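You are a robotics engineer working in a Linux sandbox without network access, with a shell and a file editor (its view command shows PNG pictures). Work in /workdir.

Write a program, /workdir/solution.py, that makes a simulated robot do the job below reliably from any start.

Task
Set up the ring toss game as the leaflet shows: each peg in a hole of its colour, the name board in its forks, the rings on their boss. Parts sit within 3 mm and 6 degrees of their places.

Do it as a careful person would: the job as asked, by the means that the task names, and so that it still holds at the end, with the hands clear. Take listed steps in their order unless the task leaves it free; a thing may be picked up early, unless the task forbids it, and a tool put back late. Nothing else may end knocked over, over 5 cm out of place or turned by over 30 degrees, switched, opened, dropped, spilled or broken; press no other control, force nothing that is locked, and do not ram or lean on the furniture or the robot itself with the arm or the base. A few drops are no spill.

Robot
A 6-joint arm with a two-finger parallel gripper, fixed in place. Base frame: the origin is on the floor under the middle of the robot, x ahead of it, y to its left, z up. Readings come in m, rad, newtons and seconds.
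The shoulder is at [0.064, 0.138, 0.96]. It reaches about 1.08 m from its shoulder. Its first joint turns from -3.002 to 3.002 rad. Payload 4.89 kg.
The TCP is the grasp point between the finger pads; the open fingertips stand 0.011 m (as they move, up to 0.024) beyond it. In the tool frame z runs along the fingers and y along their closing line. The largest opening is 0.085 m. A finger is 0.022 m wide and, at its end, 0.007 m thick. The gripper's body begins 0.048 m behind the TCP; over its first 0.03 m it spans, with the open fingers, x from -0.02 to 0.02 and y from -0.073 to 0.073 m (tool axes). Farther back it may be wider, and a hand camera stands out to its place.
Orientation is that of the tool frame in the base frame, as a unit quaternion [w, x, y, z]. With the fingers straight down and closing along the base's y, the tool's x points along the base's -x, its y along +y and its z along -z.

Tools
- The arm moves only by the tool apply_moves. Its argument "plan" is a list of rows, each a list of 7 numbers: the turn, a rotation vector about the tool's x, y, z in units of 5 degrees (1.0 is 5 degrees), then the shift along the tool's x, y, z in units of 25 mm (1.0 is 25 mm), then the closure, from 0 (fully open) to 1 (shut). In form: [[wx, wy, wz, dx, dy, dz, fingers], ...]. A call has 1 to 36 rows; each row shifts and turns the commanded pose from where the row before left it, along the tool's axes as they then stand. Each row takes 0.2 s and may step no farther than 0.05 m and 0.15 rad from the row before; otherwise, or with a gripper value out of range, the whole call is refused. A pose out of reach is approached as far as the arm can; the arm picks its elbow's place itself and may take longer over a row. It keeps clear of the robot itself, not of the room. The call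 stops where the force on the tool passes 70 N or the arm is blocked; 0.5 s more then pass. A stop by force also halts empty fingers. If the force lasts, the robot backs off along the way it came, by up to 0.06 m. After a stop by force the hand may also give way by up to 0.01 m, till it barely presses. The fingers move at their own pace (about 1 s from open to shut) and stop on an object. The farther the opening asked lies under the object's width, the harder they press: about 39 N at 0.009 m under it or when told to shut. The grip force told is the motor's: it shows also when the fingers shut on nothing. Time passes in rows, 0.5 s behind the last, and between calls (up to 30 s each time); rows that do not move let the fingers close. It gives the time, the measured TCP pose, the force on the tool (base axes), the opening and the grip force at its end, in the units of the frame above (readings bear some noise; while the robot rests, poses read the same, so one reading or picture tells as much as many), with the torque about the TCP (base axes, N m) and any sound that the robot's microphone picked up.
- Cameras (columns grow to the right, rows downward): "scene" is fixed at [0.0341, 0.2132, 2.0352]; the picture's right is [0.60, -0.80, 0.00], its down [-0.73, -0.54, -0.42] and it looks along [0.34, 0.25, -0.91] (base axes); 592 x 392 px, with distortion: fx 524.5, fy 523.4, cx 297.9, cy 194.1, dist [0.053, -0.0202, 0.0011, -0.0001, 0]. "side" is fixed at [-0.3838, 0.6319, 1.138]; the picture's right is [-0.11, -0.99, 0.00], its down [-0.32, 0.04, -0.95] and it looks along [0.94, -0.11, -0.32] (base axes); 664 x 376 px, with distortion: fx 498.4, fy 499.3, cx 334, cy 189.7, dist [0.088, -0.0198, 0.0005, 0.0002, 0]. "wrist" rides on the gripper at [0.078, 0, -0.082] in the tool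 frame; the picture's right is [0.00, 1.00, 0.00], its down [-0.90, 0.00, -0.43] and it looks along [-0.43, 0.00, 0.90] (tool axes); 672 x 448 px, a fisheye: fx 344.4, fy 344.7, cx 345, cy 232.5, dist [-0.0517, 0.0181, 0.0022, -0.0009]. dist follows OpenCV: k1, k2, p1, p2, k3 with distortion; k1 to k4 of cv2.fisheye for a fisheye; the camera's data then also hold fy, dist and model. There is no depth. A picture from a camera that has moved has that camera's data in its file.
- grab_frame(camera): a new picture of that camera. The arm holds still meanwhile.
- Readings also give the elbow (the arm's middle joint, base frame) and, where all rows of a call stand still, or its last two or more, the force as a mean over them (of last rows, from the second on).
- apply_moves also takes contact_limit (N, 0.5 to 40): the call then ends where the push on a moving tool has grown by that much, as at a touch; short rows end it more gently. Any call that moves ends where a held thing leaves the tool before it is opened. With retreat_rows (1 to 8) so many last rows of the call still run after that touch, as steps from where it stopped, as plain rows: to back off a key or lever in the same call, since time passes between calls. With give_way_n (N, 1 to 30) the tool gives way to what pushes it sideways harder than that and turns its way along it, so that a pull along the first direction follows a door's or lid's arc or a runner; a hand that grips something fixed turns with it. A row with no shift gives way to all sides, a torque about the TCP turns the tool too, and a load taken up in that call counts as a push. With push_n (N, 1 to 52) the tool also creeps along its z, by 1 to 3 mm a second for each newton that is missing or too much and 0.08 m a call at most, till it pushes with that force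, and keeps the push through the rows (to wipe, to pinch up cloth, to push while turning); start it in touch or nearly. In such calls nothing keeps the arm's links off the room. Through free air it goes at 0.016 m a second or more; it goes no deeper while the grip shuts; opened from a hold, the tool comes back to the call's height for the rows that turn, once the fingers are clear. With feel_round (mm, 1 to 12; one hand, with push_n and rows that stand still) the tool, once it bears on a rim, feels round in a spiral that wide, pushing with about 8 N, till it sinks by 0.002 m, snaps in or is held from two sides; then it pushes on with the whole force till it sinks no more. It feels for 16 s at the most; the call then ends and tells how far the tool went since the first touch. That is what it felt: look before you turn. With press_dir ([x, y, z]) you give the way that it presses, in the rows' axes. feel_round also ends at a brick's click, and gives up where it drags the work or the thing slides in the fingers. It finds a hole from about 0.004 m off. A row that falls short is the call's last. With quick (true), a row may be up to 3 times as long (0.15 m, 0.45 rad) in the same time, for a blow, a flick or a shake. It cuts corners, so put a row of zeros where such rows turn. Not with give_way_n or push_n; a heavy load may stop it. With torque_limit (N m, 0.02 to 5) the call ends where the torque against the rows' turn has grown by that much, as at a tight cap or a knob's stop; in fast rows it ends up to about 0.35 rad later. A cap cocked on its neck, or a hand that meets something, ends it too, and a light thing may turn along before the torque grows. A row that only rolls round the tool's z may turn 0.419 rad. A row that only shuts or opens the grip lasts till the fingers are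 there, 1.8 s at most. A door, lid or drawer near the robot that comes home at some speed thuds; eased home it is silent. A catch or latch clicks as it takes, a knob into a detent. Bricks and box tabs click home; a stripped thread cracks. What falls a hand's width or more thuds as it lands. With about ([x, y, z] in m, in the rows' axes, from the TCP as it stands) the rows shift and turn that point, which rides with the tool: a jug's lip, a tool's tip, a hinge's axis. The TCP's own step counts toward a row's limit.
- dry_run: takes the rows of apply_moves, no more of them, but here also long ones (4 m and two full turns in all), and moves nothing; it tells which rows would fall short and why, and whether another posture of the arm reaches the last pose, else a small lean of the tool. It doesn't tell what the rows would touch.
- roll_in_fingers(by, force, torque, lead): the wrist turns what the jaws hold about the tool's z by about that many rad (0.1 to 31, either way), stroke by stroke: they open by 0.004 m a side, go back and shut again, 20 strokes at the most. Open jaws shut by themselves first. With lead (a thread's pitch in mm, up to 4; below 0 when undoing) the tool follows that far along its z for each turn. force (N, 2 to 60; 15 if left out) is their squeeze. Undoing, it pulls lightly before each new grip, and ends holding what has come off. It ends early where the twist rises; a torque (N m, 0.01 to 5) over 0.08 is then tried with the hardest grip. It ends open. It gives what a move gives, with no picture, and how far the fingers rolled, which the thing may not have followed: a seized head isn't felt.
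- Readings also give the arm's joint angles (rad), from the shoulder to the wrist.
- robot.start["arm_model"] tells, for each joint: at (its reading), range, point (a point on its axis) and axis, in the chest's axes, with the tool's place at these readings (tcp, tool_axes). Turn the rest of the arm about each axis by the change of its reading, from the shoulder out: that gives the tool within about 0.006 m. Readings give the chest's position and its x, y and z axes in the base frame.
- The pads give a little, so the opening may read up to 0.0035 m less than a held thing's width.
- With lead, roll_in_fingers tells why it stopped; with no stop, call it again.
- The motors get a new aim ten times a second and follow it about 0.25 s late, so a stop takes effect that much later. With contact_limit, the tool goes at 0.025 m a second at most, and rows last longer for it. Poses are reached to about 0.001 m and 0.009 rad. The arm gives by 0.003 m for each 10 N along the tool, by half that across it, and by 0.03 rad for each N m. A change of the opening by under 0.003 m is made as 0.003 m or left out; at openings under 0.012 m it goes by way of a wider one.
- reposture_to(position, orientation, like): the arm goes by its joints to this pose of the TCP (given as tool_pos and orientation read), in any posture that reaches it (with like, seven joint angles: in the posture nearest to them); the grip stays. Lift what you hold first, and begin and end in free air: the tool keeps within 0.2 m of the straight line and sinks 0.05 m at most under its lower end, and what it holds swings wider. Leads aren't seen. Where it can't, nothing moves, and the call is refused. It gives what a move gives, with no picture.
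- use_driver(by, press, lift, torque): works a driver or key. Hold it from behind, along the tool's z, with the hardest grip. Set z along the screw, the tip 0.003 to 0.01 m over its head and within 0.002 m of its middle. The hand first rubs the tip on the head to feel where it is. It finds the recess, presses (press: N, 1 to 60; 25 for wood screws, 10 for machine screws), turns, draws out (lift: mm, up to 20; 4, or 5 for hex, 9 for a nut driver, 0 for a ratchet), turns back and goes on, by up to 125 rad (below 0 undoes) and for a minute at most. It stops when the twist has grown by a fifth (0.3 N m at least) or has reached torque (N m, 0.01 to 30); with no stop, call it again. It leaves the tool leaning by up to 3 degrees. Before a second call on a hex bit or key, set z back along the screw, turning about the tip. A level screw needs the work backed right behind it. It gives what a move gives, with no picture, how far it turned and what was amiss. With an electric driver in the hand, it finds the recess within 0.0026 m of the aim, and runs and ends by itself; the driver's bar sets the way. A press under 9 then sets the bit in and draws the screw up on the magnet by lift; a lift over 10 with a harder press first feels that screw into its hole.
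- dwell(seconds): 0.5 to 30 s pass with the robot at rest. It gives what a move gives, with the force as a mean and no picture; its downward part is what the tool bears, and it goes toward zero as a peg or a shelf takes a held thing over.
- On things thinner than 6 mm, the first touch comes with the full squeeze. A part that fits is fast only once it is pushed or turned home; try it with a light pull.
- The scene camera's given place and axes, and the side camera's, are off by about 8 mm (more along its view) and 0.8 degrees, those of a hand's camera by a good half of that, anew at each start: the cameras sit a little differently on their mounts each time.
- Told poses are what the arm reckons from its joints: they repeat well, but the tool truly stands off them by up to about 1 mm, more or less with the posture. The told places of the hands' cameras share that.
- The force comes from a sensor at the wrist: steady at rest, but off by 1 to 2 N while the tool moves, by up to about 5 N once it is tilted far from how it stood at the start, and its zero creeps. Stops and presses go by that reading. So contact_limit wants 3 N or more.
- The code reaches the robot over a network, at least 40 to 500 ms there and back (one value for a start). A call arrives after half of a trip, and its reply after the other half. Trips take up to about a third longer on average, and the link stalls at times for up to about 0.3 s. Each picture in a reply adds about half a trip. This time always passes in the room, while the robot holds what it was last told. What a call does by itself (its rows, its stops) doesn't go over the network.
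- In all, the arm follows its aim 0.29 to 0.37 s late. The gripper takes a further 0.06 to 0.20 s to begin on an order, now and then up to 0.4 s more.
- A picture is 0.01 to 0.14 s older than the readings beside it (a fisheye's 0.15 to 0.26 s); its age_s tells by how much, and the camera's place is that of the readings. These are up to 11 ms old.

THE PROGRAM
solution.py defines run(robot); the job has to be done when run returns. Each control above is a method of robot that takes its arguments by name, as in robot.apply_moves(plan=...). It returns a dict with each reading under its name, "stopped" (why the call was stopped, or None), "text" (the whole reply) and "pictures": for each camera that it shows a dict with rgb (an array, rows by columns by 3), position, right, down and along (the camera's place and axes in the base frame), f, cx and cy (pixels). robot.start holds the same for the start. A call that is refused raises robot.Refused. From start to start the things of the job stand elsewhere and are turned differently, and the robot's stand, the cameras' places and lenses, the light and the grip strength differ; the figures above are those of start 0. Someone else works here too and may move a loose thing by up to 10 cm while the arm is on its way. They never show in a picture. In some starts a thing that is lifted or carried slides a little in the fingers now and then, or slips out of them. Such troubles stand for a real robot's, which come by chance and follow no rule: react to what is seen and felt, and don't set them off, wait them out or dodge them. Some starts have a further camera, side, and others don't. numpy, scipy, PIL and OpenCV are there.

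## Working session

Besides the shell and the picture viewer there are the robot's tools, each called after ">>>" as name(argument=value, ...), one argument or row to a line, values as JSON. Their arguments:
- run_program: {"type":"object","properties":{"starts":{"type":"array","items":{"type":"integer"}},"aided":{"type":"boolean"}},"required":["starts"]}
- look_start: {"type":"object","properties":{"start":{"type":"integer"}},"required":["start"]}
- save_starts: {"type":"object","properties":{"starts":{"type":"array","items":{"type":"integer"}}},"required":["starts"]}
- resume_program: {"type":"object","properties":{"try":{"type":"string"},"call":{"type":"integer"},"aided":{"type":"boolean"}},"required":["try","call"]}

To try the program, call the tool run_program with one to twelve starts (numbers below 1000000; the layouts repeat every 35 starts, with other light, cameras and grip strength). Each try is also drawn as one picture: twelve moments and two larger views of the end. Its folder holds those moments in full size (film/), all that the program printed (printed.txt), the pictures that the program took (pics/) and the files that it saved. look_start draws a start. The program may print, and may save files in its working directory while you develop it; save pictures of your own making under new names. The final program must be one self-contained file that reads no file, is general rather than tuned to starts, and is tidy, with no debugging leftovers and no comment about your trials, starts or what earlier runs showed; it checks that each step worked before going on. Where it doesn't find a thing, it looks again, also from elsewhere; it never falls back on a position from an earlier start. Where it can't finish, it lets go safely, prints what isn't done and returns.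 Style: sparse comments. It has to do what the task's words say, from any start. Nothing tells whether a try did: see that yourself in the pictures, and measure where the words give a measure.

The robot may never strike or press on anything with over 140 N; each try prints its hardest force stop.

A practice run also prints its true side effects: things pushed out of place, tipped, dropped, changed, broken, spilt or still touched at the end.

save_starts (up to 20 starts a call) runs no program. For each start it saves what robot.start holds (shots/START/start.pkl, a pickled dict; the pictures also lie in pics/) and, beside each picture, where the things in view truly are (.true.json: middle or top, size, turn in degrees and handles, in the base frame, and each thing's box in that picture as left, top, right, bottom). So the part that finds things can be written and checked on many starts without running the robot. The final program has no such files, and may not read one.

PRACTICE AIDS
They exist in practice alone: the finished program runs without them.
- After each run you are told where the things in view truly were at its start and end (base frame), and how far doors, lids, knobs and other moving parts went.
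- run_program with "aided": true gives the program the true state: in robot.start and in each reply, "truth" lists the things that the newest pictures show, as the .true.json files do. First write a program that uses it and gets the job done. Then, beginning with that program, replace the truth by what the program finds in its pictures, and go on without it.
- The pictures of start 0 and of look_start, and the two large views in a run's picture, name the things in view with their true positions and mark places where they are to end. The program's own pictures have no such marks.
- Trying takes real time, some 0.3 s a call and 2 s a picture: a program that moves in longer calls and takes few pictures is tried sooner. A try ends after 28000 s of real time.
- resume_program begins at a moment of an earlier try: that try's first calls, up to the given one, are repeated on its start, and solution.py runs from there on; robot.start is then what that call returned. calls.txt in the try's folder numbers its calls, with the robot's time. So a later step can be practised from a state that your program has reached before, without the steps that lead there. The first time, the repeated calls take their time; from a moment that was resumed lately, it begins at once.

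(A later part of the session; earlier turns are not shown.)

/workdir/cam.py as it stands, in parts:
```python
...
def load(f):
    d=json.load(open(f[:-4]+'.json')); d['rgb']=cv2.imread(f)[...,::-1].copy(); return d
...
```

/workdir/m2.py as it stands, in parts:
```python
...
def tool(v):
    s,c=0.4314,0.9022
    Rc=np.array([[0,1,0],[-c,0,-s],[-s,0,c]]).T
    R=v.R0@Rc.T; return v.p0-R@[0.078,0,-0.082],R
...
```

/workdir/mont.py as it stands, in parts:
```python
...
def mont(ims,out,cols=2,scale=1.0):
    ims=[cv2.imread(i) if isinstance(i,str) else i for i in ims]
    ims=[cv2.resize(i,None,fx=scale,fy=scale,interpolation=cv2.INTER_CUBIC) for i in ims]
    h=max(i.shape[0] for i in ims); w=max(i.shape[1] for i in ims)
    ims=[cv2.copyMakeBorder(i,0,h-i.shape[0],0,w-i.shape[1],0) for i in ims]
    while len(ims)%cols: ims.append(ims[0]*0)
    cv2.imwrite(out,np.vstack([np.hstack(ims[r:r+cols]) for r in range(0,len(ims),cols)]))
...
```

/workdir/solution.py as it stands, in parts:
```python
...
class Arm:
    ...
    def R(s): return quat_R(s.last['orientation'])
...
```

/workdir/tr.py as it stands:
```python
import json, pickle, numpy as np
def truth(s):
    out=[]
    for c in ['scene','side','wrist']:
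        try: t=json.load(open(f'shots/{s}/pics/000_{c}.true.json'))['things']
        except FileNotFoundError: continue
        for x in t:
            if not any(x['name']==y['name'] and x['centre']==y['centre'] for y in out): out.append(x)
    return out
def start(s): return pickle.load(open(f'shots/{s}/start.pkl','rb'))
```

View /workdir/v/a.png

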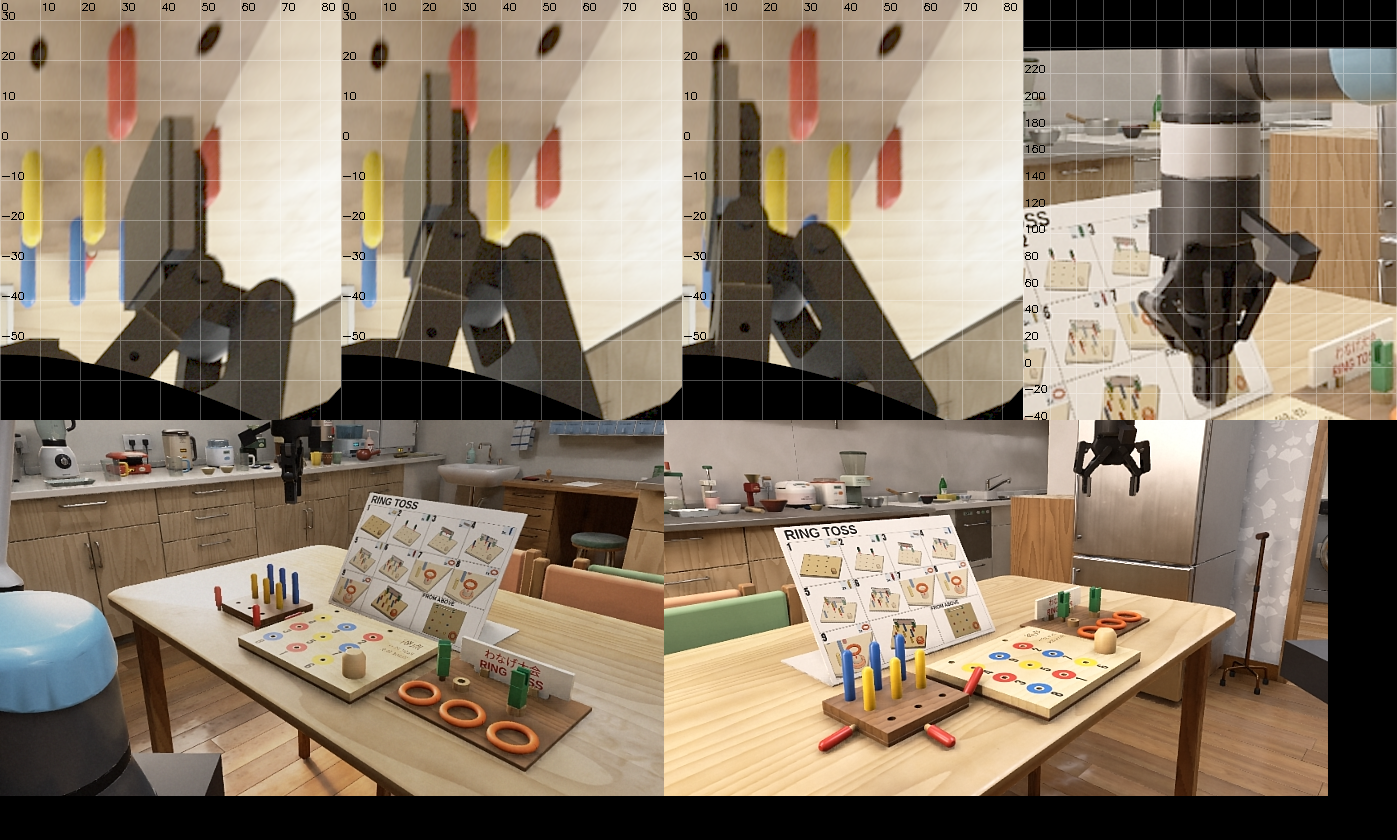

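```bash
cd /workdir; mkdir -p src; cat > src/a_geom.py <<'E'
"""Sets up the ring toss game in the leaflet's order: forks, name board, pegs, rings."""
import itertools

import cv2
import numpy as np
from scipy.optimize import least_squares
from scipy.spatial.transform import Rotation

MM = 0.001
UP = np.array([0.0, 0.0, 1.0])


# ---------------------------------------------------------------- geometry

def shift(x=0.0, y=0.0, z=0.0):
    T = np.eye(4)
    T[:3, 3] = x, y, z
    return T


def turn(x=0.0, y=0.0, z=0.0):
    T = np.eye(4)
    T[:3, :3] = cv2.Rodrigues(np.array([x, y, z], float))[0]
    return T


def frame(origin, axes):
    T = shift(*origin)
    u, _, vt = np.linalg.svd(axes)
    T[:3, :3] = u @ vt
    return T


def invert(T):
    out = np.eye(4)
    out[:3, :3] = T[:3, :3].T
    out[:3, 3] = -T[:3, 3] @ T[:3, :3]
    return out


def carry(T, points):
    return np.asarray(points, float) @ T[:3, :3].T + T[:3, 3]


def rotvec(R):
    return Rotation.from_matrix(R[:3, :3]).as_rotvec()


def heading(T):
    return np.arctan2(T[1, 0], T[0, 0])


def lean(T):
    return np.arccos(np.clip(T[2, 2], -1, 1))


def distance(A, B):
    return np.linalg.norm(A[:3, 3] - B[:3, 3])


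def at_height(T, z):
    return shift(z=z - T[2, 3]) @ T


def lift(T, dz):
    return shift(z=dz) @ T


def hand_down(point, yaw):
    """Tool pose with the fingers straight down and the camera's side facing yaw."""
    return shift(*point) @ turn(z=yaw) @ turn(x=np.pi)


def unit(v):
    return v / (np.linalg.norm(v, axis=-1, keepdims=True) + 1e-12)


class Solid:
    """A box, or an upright cylinder inside that box, between two corners given in mm."""

    def __init__(self, low, high, round_=False, pose=None):
        self.low, self.high, self.round = low, high, round_
        self.half = (np.array(high) - np.array(low)) * MM / 2
        self.pose = np.eye(4) if pose is None else pose
        self.centre = self.pose @ shift(*(np.array(high) + np.array(low)) * MM / 2)

    def at(self, T):
        return Solid(self.low, self.high, self.round, T @ self.pose)

    def gap(self, points):
        q = np.abs(carry(invert(self.centre), points))
        if self.round:
            q = np.stack([np.hypot(q[:, 0], q[:, 1]), q[:, 2]], 1) - self.half[1:]
        else:
            q = q - self.half
        return np.linalg.norm(np.maximum(q, 0), axis=1) + np.minimum(q.max(1), 0)

    def hides(self, eye, points, margin=0.0):
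        back = invert(self.centre)
        o = carry(back, eye)
        d = carry(back, points) - o + 1e-12
        a, b = (-self.half - margin - o) / d, (self.half + margin - o) / d
        enter, leave = np.minimum(a, b).max(1), np.maximum(a, b).min(1)
        return (enter < leave) & (enter < 1) & (leave > 0)

    def corners(self):
        return carry(self.centre, self.half * list(itertools.product((-1, 1), repeat=3)))

    def surface(self, step):
        grid = np.meshgrid(*[np.linspace(-1, 1, int(np.ceil(2 * h / step)) + 1) for h in self.half])
        q = np.stack(grid, -1).reshape(-1, 3)
        q = q[np.abs(q).max(1) > 0.999]
        if self.round:
            q[:, :2] = unit(q[:, :2]) * np.abs(q[:, :2]).max(1, keepdims=True)
        return carry(self.centre, q * self.half)


E
cat > src/c_arm.py <<'E'
# ---------------------------------------------------------------- arm

class Trouble(Exception):
    pass


class Kinematics:
    def __init__(self, start):
        model = start["arm_model"]
        self.joints = [i for i, axis in enumerate(model["axis"]) if np.any(axis)]
        chest = frame(start["chest position"], np.array(start["chest axes"]).T)
        self.rest = np.array(model["at"])[self.joints]
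        self.range = np.array(model["range"])[self.joints]
        self.points = carry(chest, np.array(model["point"])[self.joints])
        self.axes = unit(np.array(model["axis"])[self.joints] @ chest[:3, :3].T)
        self.tool = chest @ frame(model["tcp"], np.array(model["tool_axes"]).T)

    def forward(self, q):
        T, points, axes = np.eye(4), [], []
        for point, axis, angle in zip(self.points, self.axes, q - self.rest):
            points.append(carry(T, point))
            axes.append(T[:3, :3] @ axis)
            T = T @ shift(*point) @ turn(*axis * angle) @ shift(*-point)
        return T @ self.tool, np.array(points), np.array(axes)

    def solve(self, goal):
        """Joint angles for a tool pose in the starting posture, or None."""
        q = self.rest.copy()
        here, there = self.tool[:2, 3] - self.points[0, :2], goal[:2, 3] - self.points[0, :2]
        q[0] += np.angle(complex(*there) / complex(*here))
        T = self.forward(q)[0]
        M = T[:3, :3].T @ goal[:3, :3]
        q[5] += np.arctan2(M[1, 0] - M[0, 1], M[0, 0] + M[1, 1])
        for _ in range(25):
            T, points, axes = self.forward(q)
            error = np.r_[goal[:3, 3] - T[:3, 3], rotvec(goal @ invert(T))]
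            if np.linalg.norm(error) < 2e-4:
                q[5] = (q[5] + np.pi) % (2 * np.pi) - np.pi
                margin = np.minimum(q - self.range[:, 0], self.range[:, 1] - q)
                fine = margin.min() > 0.16 and margin[2] > 0.3 and np.sin(q[4]) > 0.35
                return q if fine else None
            J = np.vstack([np.cross(axes, T[:3, 3] - points).T, axes.T])
            step = np.linalg.solve(J.T @ J + 1e-4 * np.eye(6), J.T @ error)
            q += step * min(1.0, 0.5 / np.abs(step).max())
        return None

    def spheres(self, q):
        """Centres of the spheres that cover the forearm and the wrist."""
        T, p, axes = self.forward(q)
        hub = carry(T, [0, 0, -0.242])
        knee = hub + axes[4] * ((p[3] - hub) @ axes[4])
        t = np.linspace(0, 1, 5)[:, None]
        links = [(p[2], p[3]), (p[3], knee), (knee, hub), (hub, p[5])]
        return np.vstack([a + t * (b - a) for a, b in links])


class Arm:
    FULL_OPENING = 0.0855

    def __init__(self, robot):
        self.robot = robot
        self.reading = robot.start
        self.model = Kinematics(robot.start)
        self.closure = float(np.clip(1 - self.width / self.FULL_OPENING, 0, 1))
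        self.aim = self.pose
        self.settled = 1

    @property
    def pose(self):
        w, x, y, z = self.reading["orientation"]
        return frame(self.reading["tool_pos"], Rotation.from_quat([x, y, z, w]).as_matrix())

    @property
    def width(self):
        return self.reading["gripper_width"]

    @property
    def force(self):
        return np.array(self.reading.get("mean force", self.reading["wrist_force"]))

    def send(self, rows, **options):
        self.reading = self.robot.apply_moves(plan=[[float(v) for v in row] for row in rows], **options)
        return self.reading["stopped"]

    def resync(self):
        self.aim, self.settled = self.pose, 1

    def follow(self, path, step=0.04, **options):
        """Goes through the poses in straight lines; tells why it was stopped, if it was."""
        rows, T = [], self.aim
        for goal in path:
            spin = rotvec(invert(T) @ goal)
            count = int(max(distance(T, goal) / step, np.linalg.norm(spin) / min(0.13, 6 * step))) + 1
            move = (goal[:3, 3] - T[:3, 3]) / count
            for i in range(count):
                axes = (T @ turn(*spin * i / count))[:3, :3]
                rows.append([*np.degrees(spin / count) / 5, *(move @ axes) / 0.025, self.closure])
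            T = goal
        rows += [[0] * 6 + [self.closure]] * 2
        for first in range(0, len(rows), 36):
            stopped = self.send(rows[first:first + 36], **options)
            if stopped:
                self.resync()
                return stopped
        # Rows count from the commanded pose, which is never told; it is the mean of where the tool ends up.
        error = invert(T) @ self.pose
        if distance(T, self.pose) > 2.5 * MM or np.linalg.norm(rotvec(error)) > 0.025:
            self.resync()
        else:
            self.settled += 1
            gain = max(1 / self.settled, 0.15)
            self.aim = T @ shift(*gain * error[:3, 3]) @ turn(*gain * rotvec(error))
        return None

    def swing(self, start, goal):
        """Poses along a straight line that turn the hand the way its joints allow."""
        a, b = self.model.solve(start), self.model.solve(goal)
        if a is None:
            a = np.array(self.reading["joint angles"])[self.model.joints]
        if b is None:
            raise Trouble("a place is out of reach")
        count = int(np.abs(b - a).max() / 0.45) + 1
        path = []
        for t in np.arange(1, count) / count:
            axes = self.model.forward(a + t * (b - a))[0][:3, :3]
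            path.append(frame(start[:3, 3] + t * (goal[:3, 3] - start[:3, 3]), axes))
        return path + [goal]

    def grip(self, opening):
        closure = float(np.clip(1 - opening / self.FULL_OPENING, 0, 1))
        if abs(closure - self.closure) > 0.01:
            self.closure = closure
            self.send([[0] * 6 + [closure]])

    def rest(self, rows=3):
        self.send([[0] * 6 + [self.closure]] * rows)


E
cat > e4.py <<'E'
import pickle
def view_pose(target, azimuth, slant, dist, above=0.2):
    ray=np.array([-np.sin(slant)*np.cos(azimuth),-np.sin(slant)*np.sin(azimuth),-np.cos(slant)])
    return hand_down(target-dist*ray,azimuth)@turn(y=0.445-above-slant)@shift(-0.078,0,0.082)
def run(robot):
    A=Arm(robot); log=[]
    T=robot.start['truth']
    b=[x for x in T if x['name']=='ring toss board'][0]
    a=np.radians(b['yaw']); B=shift(*b['centre'][:2],0.72)@turn(z=a); f=a-np.pi/2
    def look(tag,xyz,az,sl,d):
        for k in (1,0.75,0.5,0.25):
            G=view_pose(carry(B,xyz),f+az*k,sl,d)
            if A.model.solve(G) is not None: break
        s=A.follow(A.swing(A.aim,G))
        r=robot.grab_frame(camera='wrist'); log.append((tag,r['pictures']['wrist'],A.pose,A.width,r['truth']))
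        if s or k<1 or distance(G,A.pose)>0.002: print(tag,k,s,round(distance(G,A.pose),4))
    c=(-0.035,-0.01,0.024)
    for az,sl,d in [(0,0.25,0.33),(1.5,0.3,0.25),(0.5,0.7,0.26),(0,-0.25,0.24),(-0.5,0.7,0.26),(-1.5,0.3,0.25)]: look('board',c,az,sl,d)
    for az,sl,d,y in [(-1.3,0.4,0.3,0.04),(0,0.45,0.33,0.08),(0,0.1,0.3,0.0),(1.3,0.4,0.3,0.04)]: look('rack',(-0.28,y,0.03),az,sl,d)
    for az,sl,d,y in [(-1.3,0.4,0.3,0.04),(0,0.45,0.33,0.08),(0,0.1,0.3,0.0),(1.3,0.4,0.3,0.04)]: look('tray',(0.28,y,0.03),az,sl,d)
    pickle.dump(log,open('log.pkl','wb'))
E
cat src/a_geom.py src/c_arm.py e4.py > solution.py; python3 -c "
import solution as S, numpy as np, time
from tr import *
d=start(0); K=S.Kinematics(d); print(K.tool.round(3))
G=S.hand_down([0.4192,0.4948,1.0],np.radians(-138)); t=time.time(); q=K.solve(G); print(q,time.time()-t); print(K.spheres(q).round(3)[::2])
"
```

```text
[[-1.     0.     0.     0.547]
 [ 0.     1.    -0.     0.12 ]
 [-0.    -0.    -1.     1.046]
 [ 0.     0.     0.     1.   ]]
[ 0.7218529   0.29817983  1.59525524  1.89342078  1.57082017 -0.0110354 ] 0.0015227794647216797
[[0.149 0.088 1.366]
 [0.289 0.211 1.304]
 [0.428 0.333 1.242]
 [0.407 0.357 1.242]
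 [0.365 0.405 1.242]
 [0.344 0.429 1.242]
 [0.382 0.462 1.242]
 [0.419 0.495 1.242]
 [0.419 0.495 1.217]
 [0.419 0.495 1.167]]
```

>>> run_program(
  starts=[1,8,11,21,22,27,31,34],
  aided=true,
)

```text
start 1: the program ran to its end; ended at 57 s after 28 calls; force stops 0; side effects: none; picture: runs/006_start1/film.png
truly, at the start (base frame, m): ring toss board middle [0.293, 0.568, 0.754], turned -43.0 degrees; yellow peg middle [0.148, 0.75, 0.768], turned -45.0 degrees; blue peg middle [0.184, 0.785, 0.775], turned -45.0 degrees; red peg middle [-0.007, 0.789, 0.752], turned -49.0 degrees; red peg middle [0.109, 0.664, 0.752], turned 104.0 degrees; yellow peg middle [0.113, 0.785, 0.768], turned -45.0 degrees; blue peg middle [0.148, 0.82, 0.775], turned -45.0 degrees; blue peg middle [0.113, 0.856, 0.775], turned -45.0 degrees; red peg middle [0.187, 0.729, 0.728], turned -40.0 degrees; yellow peg middle [0.078, 0.82, 0.768], turned -45.0 degrees; green fork post middle [0.481, 0.438, 0.765], turned 175.0 degrees; green fork post middle [0.58, 0.34, 0.766], turned -45.0 degrees; name board middle [0.597, 0.428, 0.758], turned -45.0 degrees; orange ring middle [0.434, 0.382, 0.734], turned -45.0 degrees; orange ring middle [0.493, 0.323, 0.734], turned -45.0 degrees; orange ring middle [0.551, 0.265, 0.734], turned -45.0 degrees
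truly, at the end (base frame, m): ring toss board middle [0.293, 0.568, 0.754], turned -43.0 degrees; yellow peg middle [0.148, 0.75, 0.768], turned -45.0 degrees; blue peg middle [0.184, 0.785, 0.775], turned -45.0 degrees; red peg middle [-0.007, 0.789, 0.752], turned -49.0 degrees; red peg middle [0.109, 0.664, 0.752], turned 104.0 degrees; yellow peg middle [0.113, 0.785, 0.768], turned -45.0 degrees; blue peg middle [0.148, 0.82, 0.775], turned -45.0 degrees; blue peg middle [0.113, 0.856, 0.775], turned -45.0 degrees; red peg middle [0.187, 0.729, 0.728], turned -40.0 degrees; yellow peg middle [0.078, 0.82, 0.768], turned -45.0 degrees; green fork post middle [0.481, 0.438, 0.765], turned 175.0 degrees; green fork post middle [0.58, 0.34, 0.766], turned -45.0 degrees; name board middle [0.597, 0.428, 0.758], turned -45.0 degrees; orange ring middle [0.434, 0.382, 0.734], turned -45.0 degrees; orange ring middle [0.493, 0.323, 0.734], turned -45.0 degrees; orange ring middle [0.551, 0.265, 0.734], turned -45.0 degrees

start 8: the program ran to its end; ended at 51 s after 28 calls; force stops 0; side effects: none; picture: runs/006_start8/film.png
truly, at the start (base frame, m): ring toss board middle [0.387, 0.517, 0.754], turned -47.0 degrees; yellow peg middle [0.255, 0.714, 0.768], turned -45.0 degrees; blue peg middle [0.29, 0.75, 0.775], turned -45.0 degrees; red peg middle [0.307, 0.839, 0.728], turned 133.0 degrees; red peg middle [0.302, 0.706, 0.752], turned 176.0 degrees; yellow peg middle [0.219, 0.75, 0.768], turned -45.0 degrees; blue peg middle [0.255, 0.785, 0.775], turned -45.0 degrees; blue peg middle [0.219, 0.82, 0.775], turned -45.0 degrees; red peg middle [0.148, 0.75, 0.76], turned -45.0 degrees; yellow peg middle [0.184, 0.785, 0.768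], turned -45.0 degrees; green fork post middle [0.587, 0.396, 0.765], turned -41.0 degrees; green fork post middle [0.686, 0.304, 0.766], turned -45.0 degrees; name board middle [0.704, 0.392, 0.758], turned -45.0 degrees; orange ring middle [0.54, 0.346, 0.734], turned -45.0 degrees; orange ring middle [0.599, 0.288, 0.734], turned -45.0 degrees; orange ring middle [0.658, 0.229, 0.734], turned -45.0 degrees
truly, at the end (base frame, m): ring toss board middle [0.387, 0.517, 0.754], turned -47.0 degrees; yellow peg middle [0.255, 0.714, 0.768], turned -45.0 degrees; blue peg middle [0.29, 0.75, 0.775], turned -45.0 degrees; red peg middle [0.307, 0.839, 0.728], turned 133.0 degrees; red peg middle [0.302, 0.706, 0.752], turned 176.0 degrees; yellow peg middle [0.219, 0.75, 0.768], turned -45.0 degrees; blue peg middle [0.255, 0.785, 0.775], turned -45.0 degrees; blue peg middle [0.219, 0.82, 0.775], turned -45.0 degrees; red peg middle [0.148, 0.75, 0.76], turned -45.0 degrees; yellow peg middle [0.184, 0.785, 0.768], turned -45.0 degrees; green fork post middle [0.587, 0.396, 0.765], turned -41.0 degrees; green fork post middle [0.686, 0.304, 0.766], turned -45.0 degrees; name board middle [0.704, 0.392, 0.758], turned -45.0 degrees; orange ring middle [0.54, 0.346, 0.734], turned -45.0 degrees; orange ring middle [0.599, 0.288, 0.734], turned -45.0 degrees; orange ring middle [0.658, 0.229, 0.734], turned -45.0 degrees

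start 11: the program crashed; ended at 13 s after 6 calls; force stops 0; side effects: none; picture: runs/006_start11/film.png
truly, at the start (base frame, m): ring toss board middle [0.502, 0.573, 0.754], turned -45.0 degrees; yellow peg middle [0.348, 0.763, 0.768], turned -51.0 degrees; blue peg middle [0.387, 0.794, 0.775], turned -51.0 degrees; red peg middle [0.337, 0.677, 0.752], turned 46.0 degrees; red peg middle [0.375, 0.714, 0.728], turned -9.0 degrees; yellow peg middle [0.316, 0.802, 0.768], turned -51.0 degrees; blue peg middle [0.355, 0.833, 0.775], turned -51.0 degrees; blue peg middle [0.323, 0.872, 0.775], turned -51.0 degrees; red peg middle [0.246, 0.809, 0.76], turned -51.0 degrees; yellow peg middle [0.285, 0.84, 0.768], turned -51.0 degrees; green fork post middle [0.691, 0.424, 0.765], turned -111.0 degrees; green fork post middle [0.792, 0.34, 0.766], turned -45.0 degrees; name board middle [0.81, 0.428, 0.758], turned -45.0 degrees; orange ring middle [0.646, 0.382, 0.734], turned -45.0 degrees; orange ring middle [0.705, 0.323, 0.734], turned -45.0 degrees; orange ring middle [0.764, 0.265, 0.734], turned -45.0 degrees
truly, at the end (base frame, m): ring toss board middle [0.502, 0.573, 0.754], turned -45.0 degrees; yellow peg middle [0.348, 0.763, 0.768], turned -51.0 degrees; blue peg middle [0.387, 0.794, 0.775], turned -51.0 degrees; red peg middle [0.337, 0.677, 0.752], turned 46.0 degrees; red peg middle [0.375, 0.714, 0.728], turned -9.0 degrees; yellow peg middle [0.316, 0.802, 0.768], turned -51.0 degrees; blue peg middle [0.355, 0.833, 0.775], turned -51.0 degrees; blue peg middle [0.323, 0.872, 0.775], turned -51.0 degrees; red peg middle [0.246, 0.809, 0.76], turned -51.0 degrees; yellow peg middle [0.285, 0.84, 0.768],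 turned -51.0 degrees; green fork post middle [0.691, 0.424, 0.765], turned -111.0 degrees; green fork post middle [0.792, 0.34, 0.766], turned -45.0 degrees; name board middle [0.81, 0.428, 0.758], turned -45.0 degrees; orange ring middle [0.646, 0.382, 0.734], turned -45.0 degrees; orange ring middle [0.705, 0.323, 0.734], turned -45.0 degrees; orange ring middle [0.764, 0.265, 0.734], turned -45.0 degrees
Traceback (most recent call last):
  File "solution.py", line 273, in run
    for az,sl,d in [(0,0.25,0.33),(1.5,0.3,0.25),(0.5,0.7,0.26),(0,-0.25,0.24),(-0.5,0.7,0.26),(-1.5,0.3,0.25)]: look('board',c,az,sl,d)
                                                                                                                 ~~~~^^^^^^^^^^^^^^^^^^^
  File "solution.py", line 269, in look
    s=A.follow(A.swing(A.aim,G))
               ~~~~~~~^^^^^^^^^
  File "solution.py", line 238, in swing
    raise Trouble("a place is out of reach")
<run_path>.Trouble: a place is out of reach

start 21: the program ran to its end; ended at 50 s after 28 calls; force stops 0; side effects: none; picture: runs/006_start21/film.png
truly, at the start (base frame, m): ring toss board middle [0.329, 0.62, 0.754], turned -44.0 degrees; yellow peg middle [0.184, 0.785, 0.768], turned -45.0 degrees; blue peg middle [0.219, 0.82, 0.775], turned -45.0 degrees; red peg middle [0.211, 0.73, 0.753], turned 111.0 degrees; red peg middle [0.269, 0.864, 0.728], turned -43.0 degrees; yellow peg middle [0.148, 0.82, 0.768], turned -45.0 degrees; blue peg middle [0.184, 0.856, 0.775], turned -45.0 degrees; blue peg middle [0.148, 0.891, 0.775], turned -45.0 degrees; red peg middle [0.221, 0.883, 0.752], turned -76.0 degrees; yellow peg middle [0.113, 0.856, 0.768], turned -45.0 degrees; green fork post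 middle [0.515, 0.496, 0.765], turned -99.0 degrees; green fork post middle [0.615, 0.375, 0.766], turned -45.0 degrees; name board middle [0.633, 0.463, 0.758], turned -45.0 degrees; orange ring middle [0.47, 0.417, 0.734], turned -45.0 degrees; orange ring middle [0.528, 0.359, 0.734], turned -45.0 degrees; orange ring middle [0.587, 0.3, 0.734], turned -45.0 degrees
truly, at the end (base frame, m): ring toss board middle [0.329, 0.62, 0.754], turned -44.0 degrees; yellow peg middle [0.184, 0.785, 0.768], turned -45.0 degrees; blue peg middle [0.219, 0.82, 0.775], turned -45.0 degrees; red peg middle [0.211, 0.73, 0.753], turned 111.0 degrees; red peg middle [0.269, 0.864, 0.728], turned -43.0 degrees; yellow peg middle [0.148, 0.82, 0.768], turned -45.0 degrees; blue peg middle [0.184, 0.856, 0.775], turned -45.0 degrees; blue peg middle [0.148, 0.891, 0.775], turned -45.0 degrees; red peg middle [0.221, 0.883, 0.752], turned -76.0 degrees; yellow peg middle [0.113, 0.856, 0.768], turned -45.0 degrees; green fork post middle [0.515, 0.496, 0.765], turned -99.0 degrees; green fork post middle [0.615, 0.375, 0.766], turned -45.0 degrees; name board middle [0.633, 0.463, 0.758], turned -45.0 degrees; orange ring middle [0.47, 0.417, 0.734], turned -45.0 degrees; orange ring middle [0.528, 0.359, 0.734], turned -45.0 degrees; orange ring middle [0.587, 0.3, 0.734], turned -45.0 degrees

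start 22: the program crashed; ended at 11 s after 6 calls; force stops 0; side effects: none; picture: runs/006_start22/film.png
truly, at the start (base frame, m): ring toss board middle [0.429, 0.636, 0.754], turned -46.0 degrees; yellow peg middle [0.29, 0.82, 0.768], turned -45.0 degrees; blue peg middle [0.325, 0.856, 0.775], turned -45.0 degrees; red peg middle [0.254, 0.98, 0.752], turned 169.0 degrees; red peg middle [0.348, 0.798, 0.743], turned 69.0 degrees; yellow peg middle [0.254, 0.856, 0.768], turned -45.0 degrees; blue peg middle [0.29, 0.891, 0.775], turned -45.0 degrees; blue peg middle [0.254, 0.926, 0.775], turned -45.0 degrees; red peg middle [0.388, 0.849, 0.74], turned 163.0 degrees; yellow peg middle [0.219, 0.891, 0.768], turned -45.0 degrees; green fork post middle [0.598, 0.522, 0.765], turned 34.0 degrees; green fork post middle [0.723, 0.409, 0.766], turned -45.0 degrees; name board middle [0.741, 0.498, 0.758], turned -45.0 degrees; orange ring middle [0.577, 0.452, 0.734], turned -45.0 degrees; orange ring middle [0.636, 0.394, 0.734], turned -45.0 degrees; orange ring middle [0.694, 0.335, 0.734], turned -45.0 degrees
truly, at the end (base frame, m): ring toss board middle [0.429, 0.636, 0.754], turned -46.0 degrees; yellow peg middle [0.29, 0.82, 0.768], turned -45.0 degrees; blue peg middle [0.325, 0.856, 0.775], turned -45.0 degrees; red peg middle [0.254, 0.98, 0.752], turned 169.0 degrees; red peg middle [0.348, 0.798, 0.743], turned 69.0 degrees; yellow peg middle [0.254, 0.856, 0.768], turned -45.0 degrees; blue peg middle [0.29, 0.891, 0.775], turned -45.0 degrees; blue peg middle [0.254, 0.926, 0.775], turned -45.0 degrees; red peg middle [0.388, 0.849, 0.74], turned 163.0 degrees; yellow peg middle [0.219, 0.891, 0.768], turned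 -45.0 degrees; green fork post middle [0.598, 0.522, 0.765], turned 34.0 degrees; green fork post middle [0.723, 0.409, 0.766], turned -45.0 degrees; name board middle [0.741, 0.498, 0.758], turned -45.0 degrees; orange ring middle [0.577, 0.452, 0.734], turned -45.0 degrees; orange ring middle [0.636, 0.394, 0.734], turned -45.0 degrees; orange ring middle [0.694, 0.335, 0.734], turned -45.0 degrees
Traceback (most recent call last):
  File "solution.py", line 273, in run
    for az,sl,d in [(0,0.25,0.33),(1.5,0.3,0.25),(0.5,0.7,0.26),(0,-0.25,0.24),(-0.5,0.7,0.26),(-1.5,0.3,0.25)]: look('board',c,az,sl,d)
                                                                                                                 ~~~~^^^^^^^^^^^^^^^^^^^
  File "solution.py", line 269, in look
    s=A.follow(A.swing(A.aim,G))
               ~~~~~~~^^^^^^^^^
  File "solution.py", line 238, in swing
    raise Trouble("a place is out of reach")
<run_path>.Trouble: a place is out of reach

start 27: the program ran to its end; ended at 55 s after 28 calls; force stops 0; side effects: none; picture: runs/006_start27/film.png
truly, at the start (base frame, m): ring toss board middle [0.431, 0.565, 0.754], turned -44.0 degrees; yellow peg middle [0.291, 0.753, 0.768], turned -46.0 degrees; blue peg middle [0.326, 0.788, 0.775], turned -46.0 degrees; red peg middle [0.31, 0.691, 0.742], turned 36.0 degrees; red peg middle [0.251, 0.661, 0.752], turned 120.0 degrees; yellow peg middle [0.256, 0.789, 0.768], turned -46.0 degrees; blue peg middle [0.291, 0.824, 0.775], turned -46.0 degrees; blue peg middle [0.256, 0.86, 0.775], turned -46.0 degrees; red peg middle [0.129, 0.75, 0.728], turned -50.0 degrees; yellow peg middle [0.221, 0.825, 0.768], turned -46.0 degrees; green fork post middle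 [0.566, 0.455, 0.73], turned 13.0 degrees; green fork post middle [0.721, 0.339, 0.766], turned -45.0 degrees; name board middle [0.739, 0.428, 0.758], turned -45.0 degrees; orange ring middle [0.575, 0.381, 0.734], turned -45.0 degrees; orange ring middle [0.634, 0.323, 0.734], turned -45.0 degrees; orange ring middle [0.693, 0.264, 0.734], turned -45.0 degrees
truly, at the end (base frame, m): ring toss board middle [0.431, 0.565, 0.754], turned -44.0 degrees; yellow peg middle [0.291, 0.753, 0.768], turned -46.0 degrees; blue peg middle [0.326, 0.788, 0.775], turned -46.0 degrees; red peg middle [0.31, 0.691, 0.742], turned 36.0 degrees; red peg middle [0.251, 0.661, 0.752], turned 120.0 degrees; yellow peg middle [0.256, 0.789, 0.768], turned -46.0 degrees; blue peg middle [0.291, 0.824, 0.775], turned -46.0 degrees; blue peg middle [0.256, 0.86, 0.775], turned -46.0 degrees; red peg middle [0.129, 0.75, 0.728], turned -50.0 degrees; yellow peg middle [0.221, 0.825, 0.768], turned -46.0 degrees; green fork post middle [0.566, 0.455, 0.73], turned 13.0 degrees; green fork post middle [0.721, 0.339, 0.766], turned -45.0 degrees; name board middle [0.739, 0.428, 0.758], turned -45.0 degrees; orange ring middle [0.575, 0.381, 0.734], turned -45.0 degrees; orange ring middle [0.634, 0.323, 0.734], turned -45.0 degrees; orange ring middle [0.693, 0.264, 0.734], turned -45.0 degrees

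start 31: the program ran to its end; ended at 58 s after 28 calls; force stops 0; side effects: none; picture: runs/006_start31/film.png
truly, at the start (base frame, m): ring toss board middle [0.389, 0.599, 0.754], turned -48.0 degrees; yellow peg middle [0.254, 0.785, 0.768], turned -45.0 degrees; blue peg middle [0.29, 0.82, 0.775], turned -45.0 degrees; red peg middle [0.238, 0.691, 0.746], turned 53.0 degrees; red peg middle [0.282, 0.734, 0.744], turned 112.0 degrees; yellow peg middle [0.219, 0.82, 0.768], turned -45.0 degrees; blue peg middle [0.254, 0.856, 0.775], turned -45.0 degrees; blue peg middle [0.219, 0.891, 0.775], turned -45.0 degrees; red peg middle [0.184, 0.785, 0.76], turned 63.0 degrees; yellow peg middle [0.184, 0.856, 0.768], turned -45.0 degrees; green fork post middle [0.578, 0.487, 0.739], turned -168.0 degrees; green fork post middle [0.686, 0.375, 0.766], turned -45.0 degrees; name board middle [0.703, 0.463, 0.758], turned -45.0 degrees; orange ring middle [0.54, 0.417, 0.734], turned -45.0 degrees; orange ring middle [0.599, 0.359, 0.734], turned -45.0 degrees; orange ring middle [0.658, 0.3, 0.734], turned -45.0 degrees
truly, at the end (base frame, m): ring toss board middle [0.389, 0.599, 0.754], turned -48.0 degrees; yellow peg middle [0.254, 0.785, 0.768], turned -45.0 degrees; blue peg middle [0.29, 0.82, 0.775], turned -45.0 degrees; red peg middle [0.238, 0.691, 0.746], turned 53.0 degrees; red peg middle [0.282, 0.734, 0.744], turned 112.0 degrees; yellow peg middle [0.219, 0.82, 0.768], turned -45.0 degrees; blue peg middle [0.254, 0.856, 0.775], turned -45.0 degrees; blue peg middle [0.219, 0.891, 0.775], turned -45.0 degrees; red peg middle [0.184, 0.785, 0.76], turned 63.0 degrees; yellow peg middle [0.184, 0.856, 0.768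], turned -45.0 degrees; green fork post middle [0.578, 0.487, 0.739], turned -168.0 degrees; green fork post middle [0.686, 0.375, 0.766], turned -45.0 degrees; name board middle [0.703, 0.463, 0.758], turned -45.0 degrees; orange ring middle [0.54, 0.417, 0.734], turned -45.0 degrees; orange ring middle [0.599, 0.359, 0.734], turned -45.0 degrees; orange ring middle [0.658, 0.3, 0.734], turned -45.0 degrees

start 34: the program ran to its end; ended at 53 s after 28 calls; force stops 0; side effects: none; picture: runs/006_start34/film.png
truly, at the start (base frame, m): ring toss board middle [0.317, 0.539, 0.754], turned -47.0 degrees; yellow peg middle [0.207, 0.769, 0.768], turned -46.0 degrees; blue peg middle [0.242, 0.804, 0.775], turned -46.0 degrees; red peg middle [0.171, 0.734, 0.76], turned -46.0 degrees; red peg middle [0.292, 0.843, 0.728], turned -52.0 degrees; yellow peg middle [0.172, 0.805, 0.768], turned -46.0 degrees; blue peg middle [0.207, 0.84, 0.775], turned -46.0 degrees; blue peg middle [0.172, 0.875, 0.775], turned -46.0 degrees; red peg middle [0.101, 0.805, 0.76], turned -46.0 degrees; yellow peg middle [0.137, 0.84, 0.768], turned -46.0 degrees; green fork post middle [0.588, 0.458, 0.738], turned -79.0 degrees; green fork post middle [0.65, 0.34, 0.766], turned -45.0 degrees; name board middle [0.668, 0.428, 0.758], turned -45.0 degrees; orange ring middle [0.505, 0.382, 0.734], turned -45.0 degrees; orange ring middle [0.564, 0.323, 0.734], turned -45.0 degrees; orange ring middle [0.622, 0.265, 0.734], turned -45.0 degrees
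truly, at the end (base frame, m): ring toss board middle [0.317, 0.539, 0.754], turned -47.0 degrees; yellow peg middle [0.207, 0.769, 0.768], turned -46.0 degrees; blue peg middle [0.242, 0.804, 0.775], turned -46.0 degrees; red peg middle [0.171, 0.734, 0.76], turned -46.0 degrees; red peg middle [0.292, 0.843, 0.728], turned -52.0 degrees; yellow peg middle [0.172, 0.805, 0.768], turned -46.0 degrees; blue peg middle [0.207, 0.84, 0.775], turned -46.0 degrees; blue peg middle [0.172, 0.875, 0.775], turned -46.0 degrees; red peg middle [0.101, 0.805, 0.76], turned -46.0 degrees; yellow peg middle [0.137, 0.84, 0.768], turned -46.0 degrees; green fork post middle [0.588, 0.458, 0.738], turned -79.0 degrees; green fork post middle [0.65, 0.34, 0.766], turned -45.0 degrees; name board middle [0.668, 0.428, 0.758], turned -45.0 degrees; orange ring middle [0.505, 0.382, 0.734], turned -45.0 degrees; orange ring middle [0.564, 0.323, 0.734], turned -45.0 degrees; orange ring middle [0.622, 0.265, 0.734], turned -45.0 degrees
```

```bash
cd /workdir; cat > ds.py <<'E'
import pickle, glob
def logs(run='006'):
    return {int(f.split('start')[1].split('/')[0]):pickle.load(open(f,'rb')) for f in sorted(glob.glob(f'runs/{run}_start*/log.pkl'))}
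E
python3 -c "
from ds import *; from mont import mont
L=logs(); g=lambda s,i:L[s][i][1]['rgb'][...,::-1].copy()
mont([g(27,10),g(31,10),g(34,11),g(21,8),g(1,9),g(8,7),g(31,8),g(8,11),g(1,12)],'v/a.png',3,1.0)"
```

```text
(no output)
```

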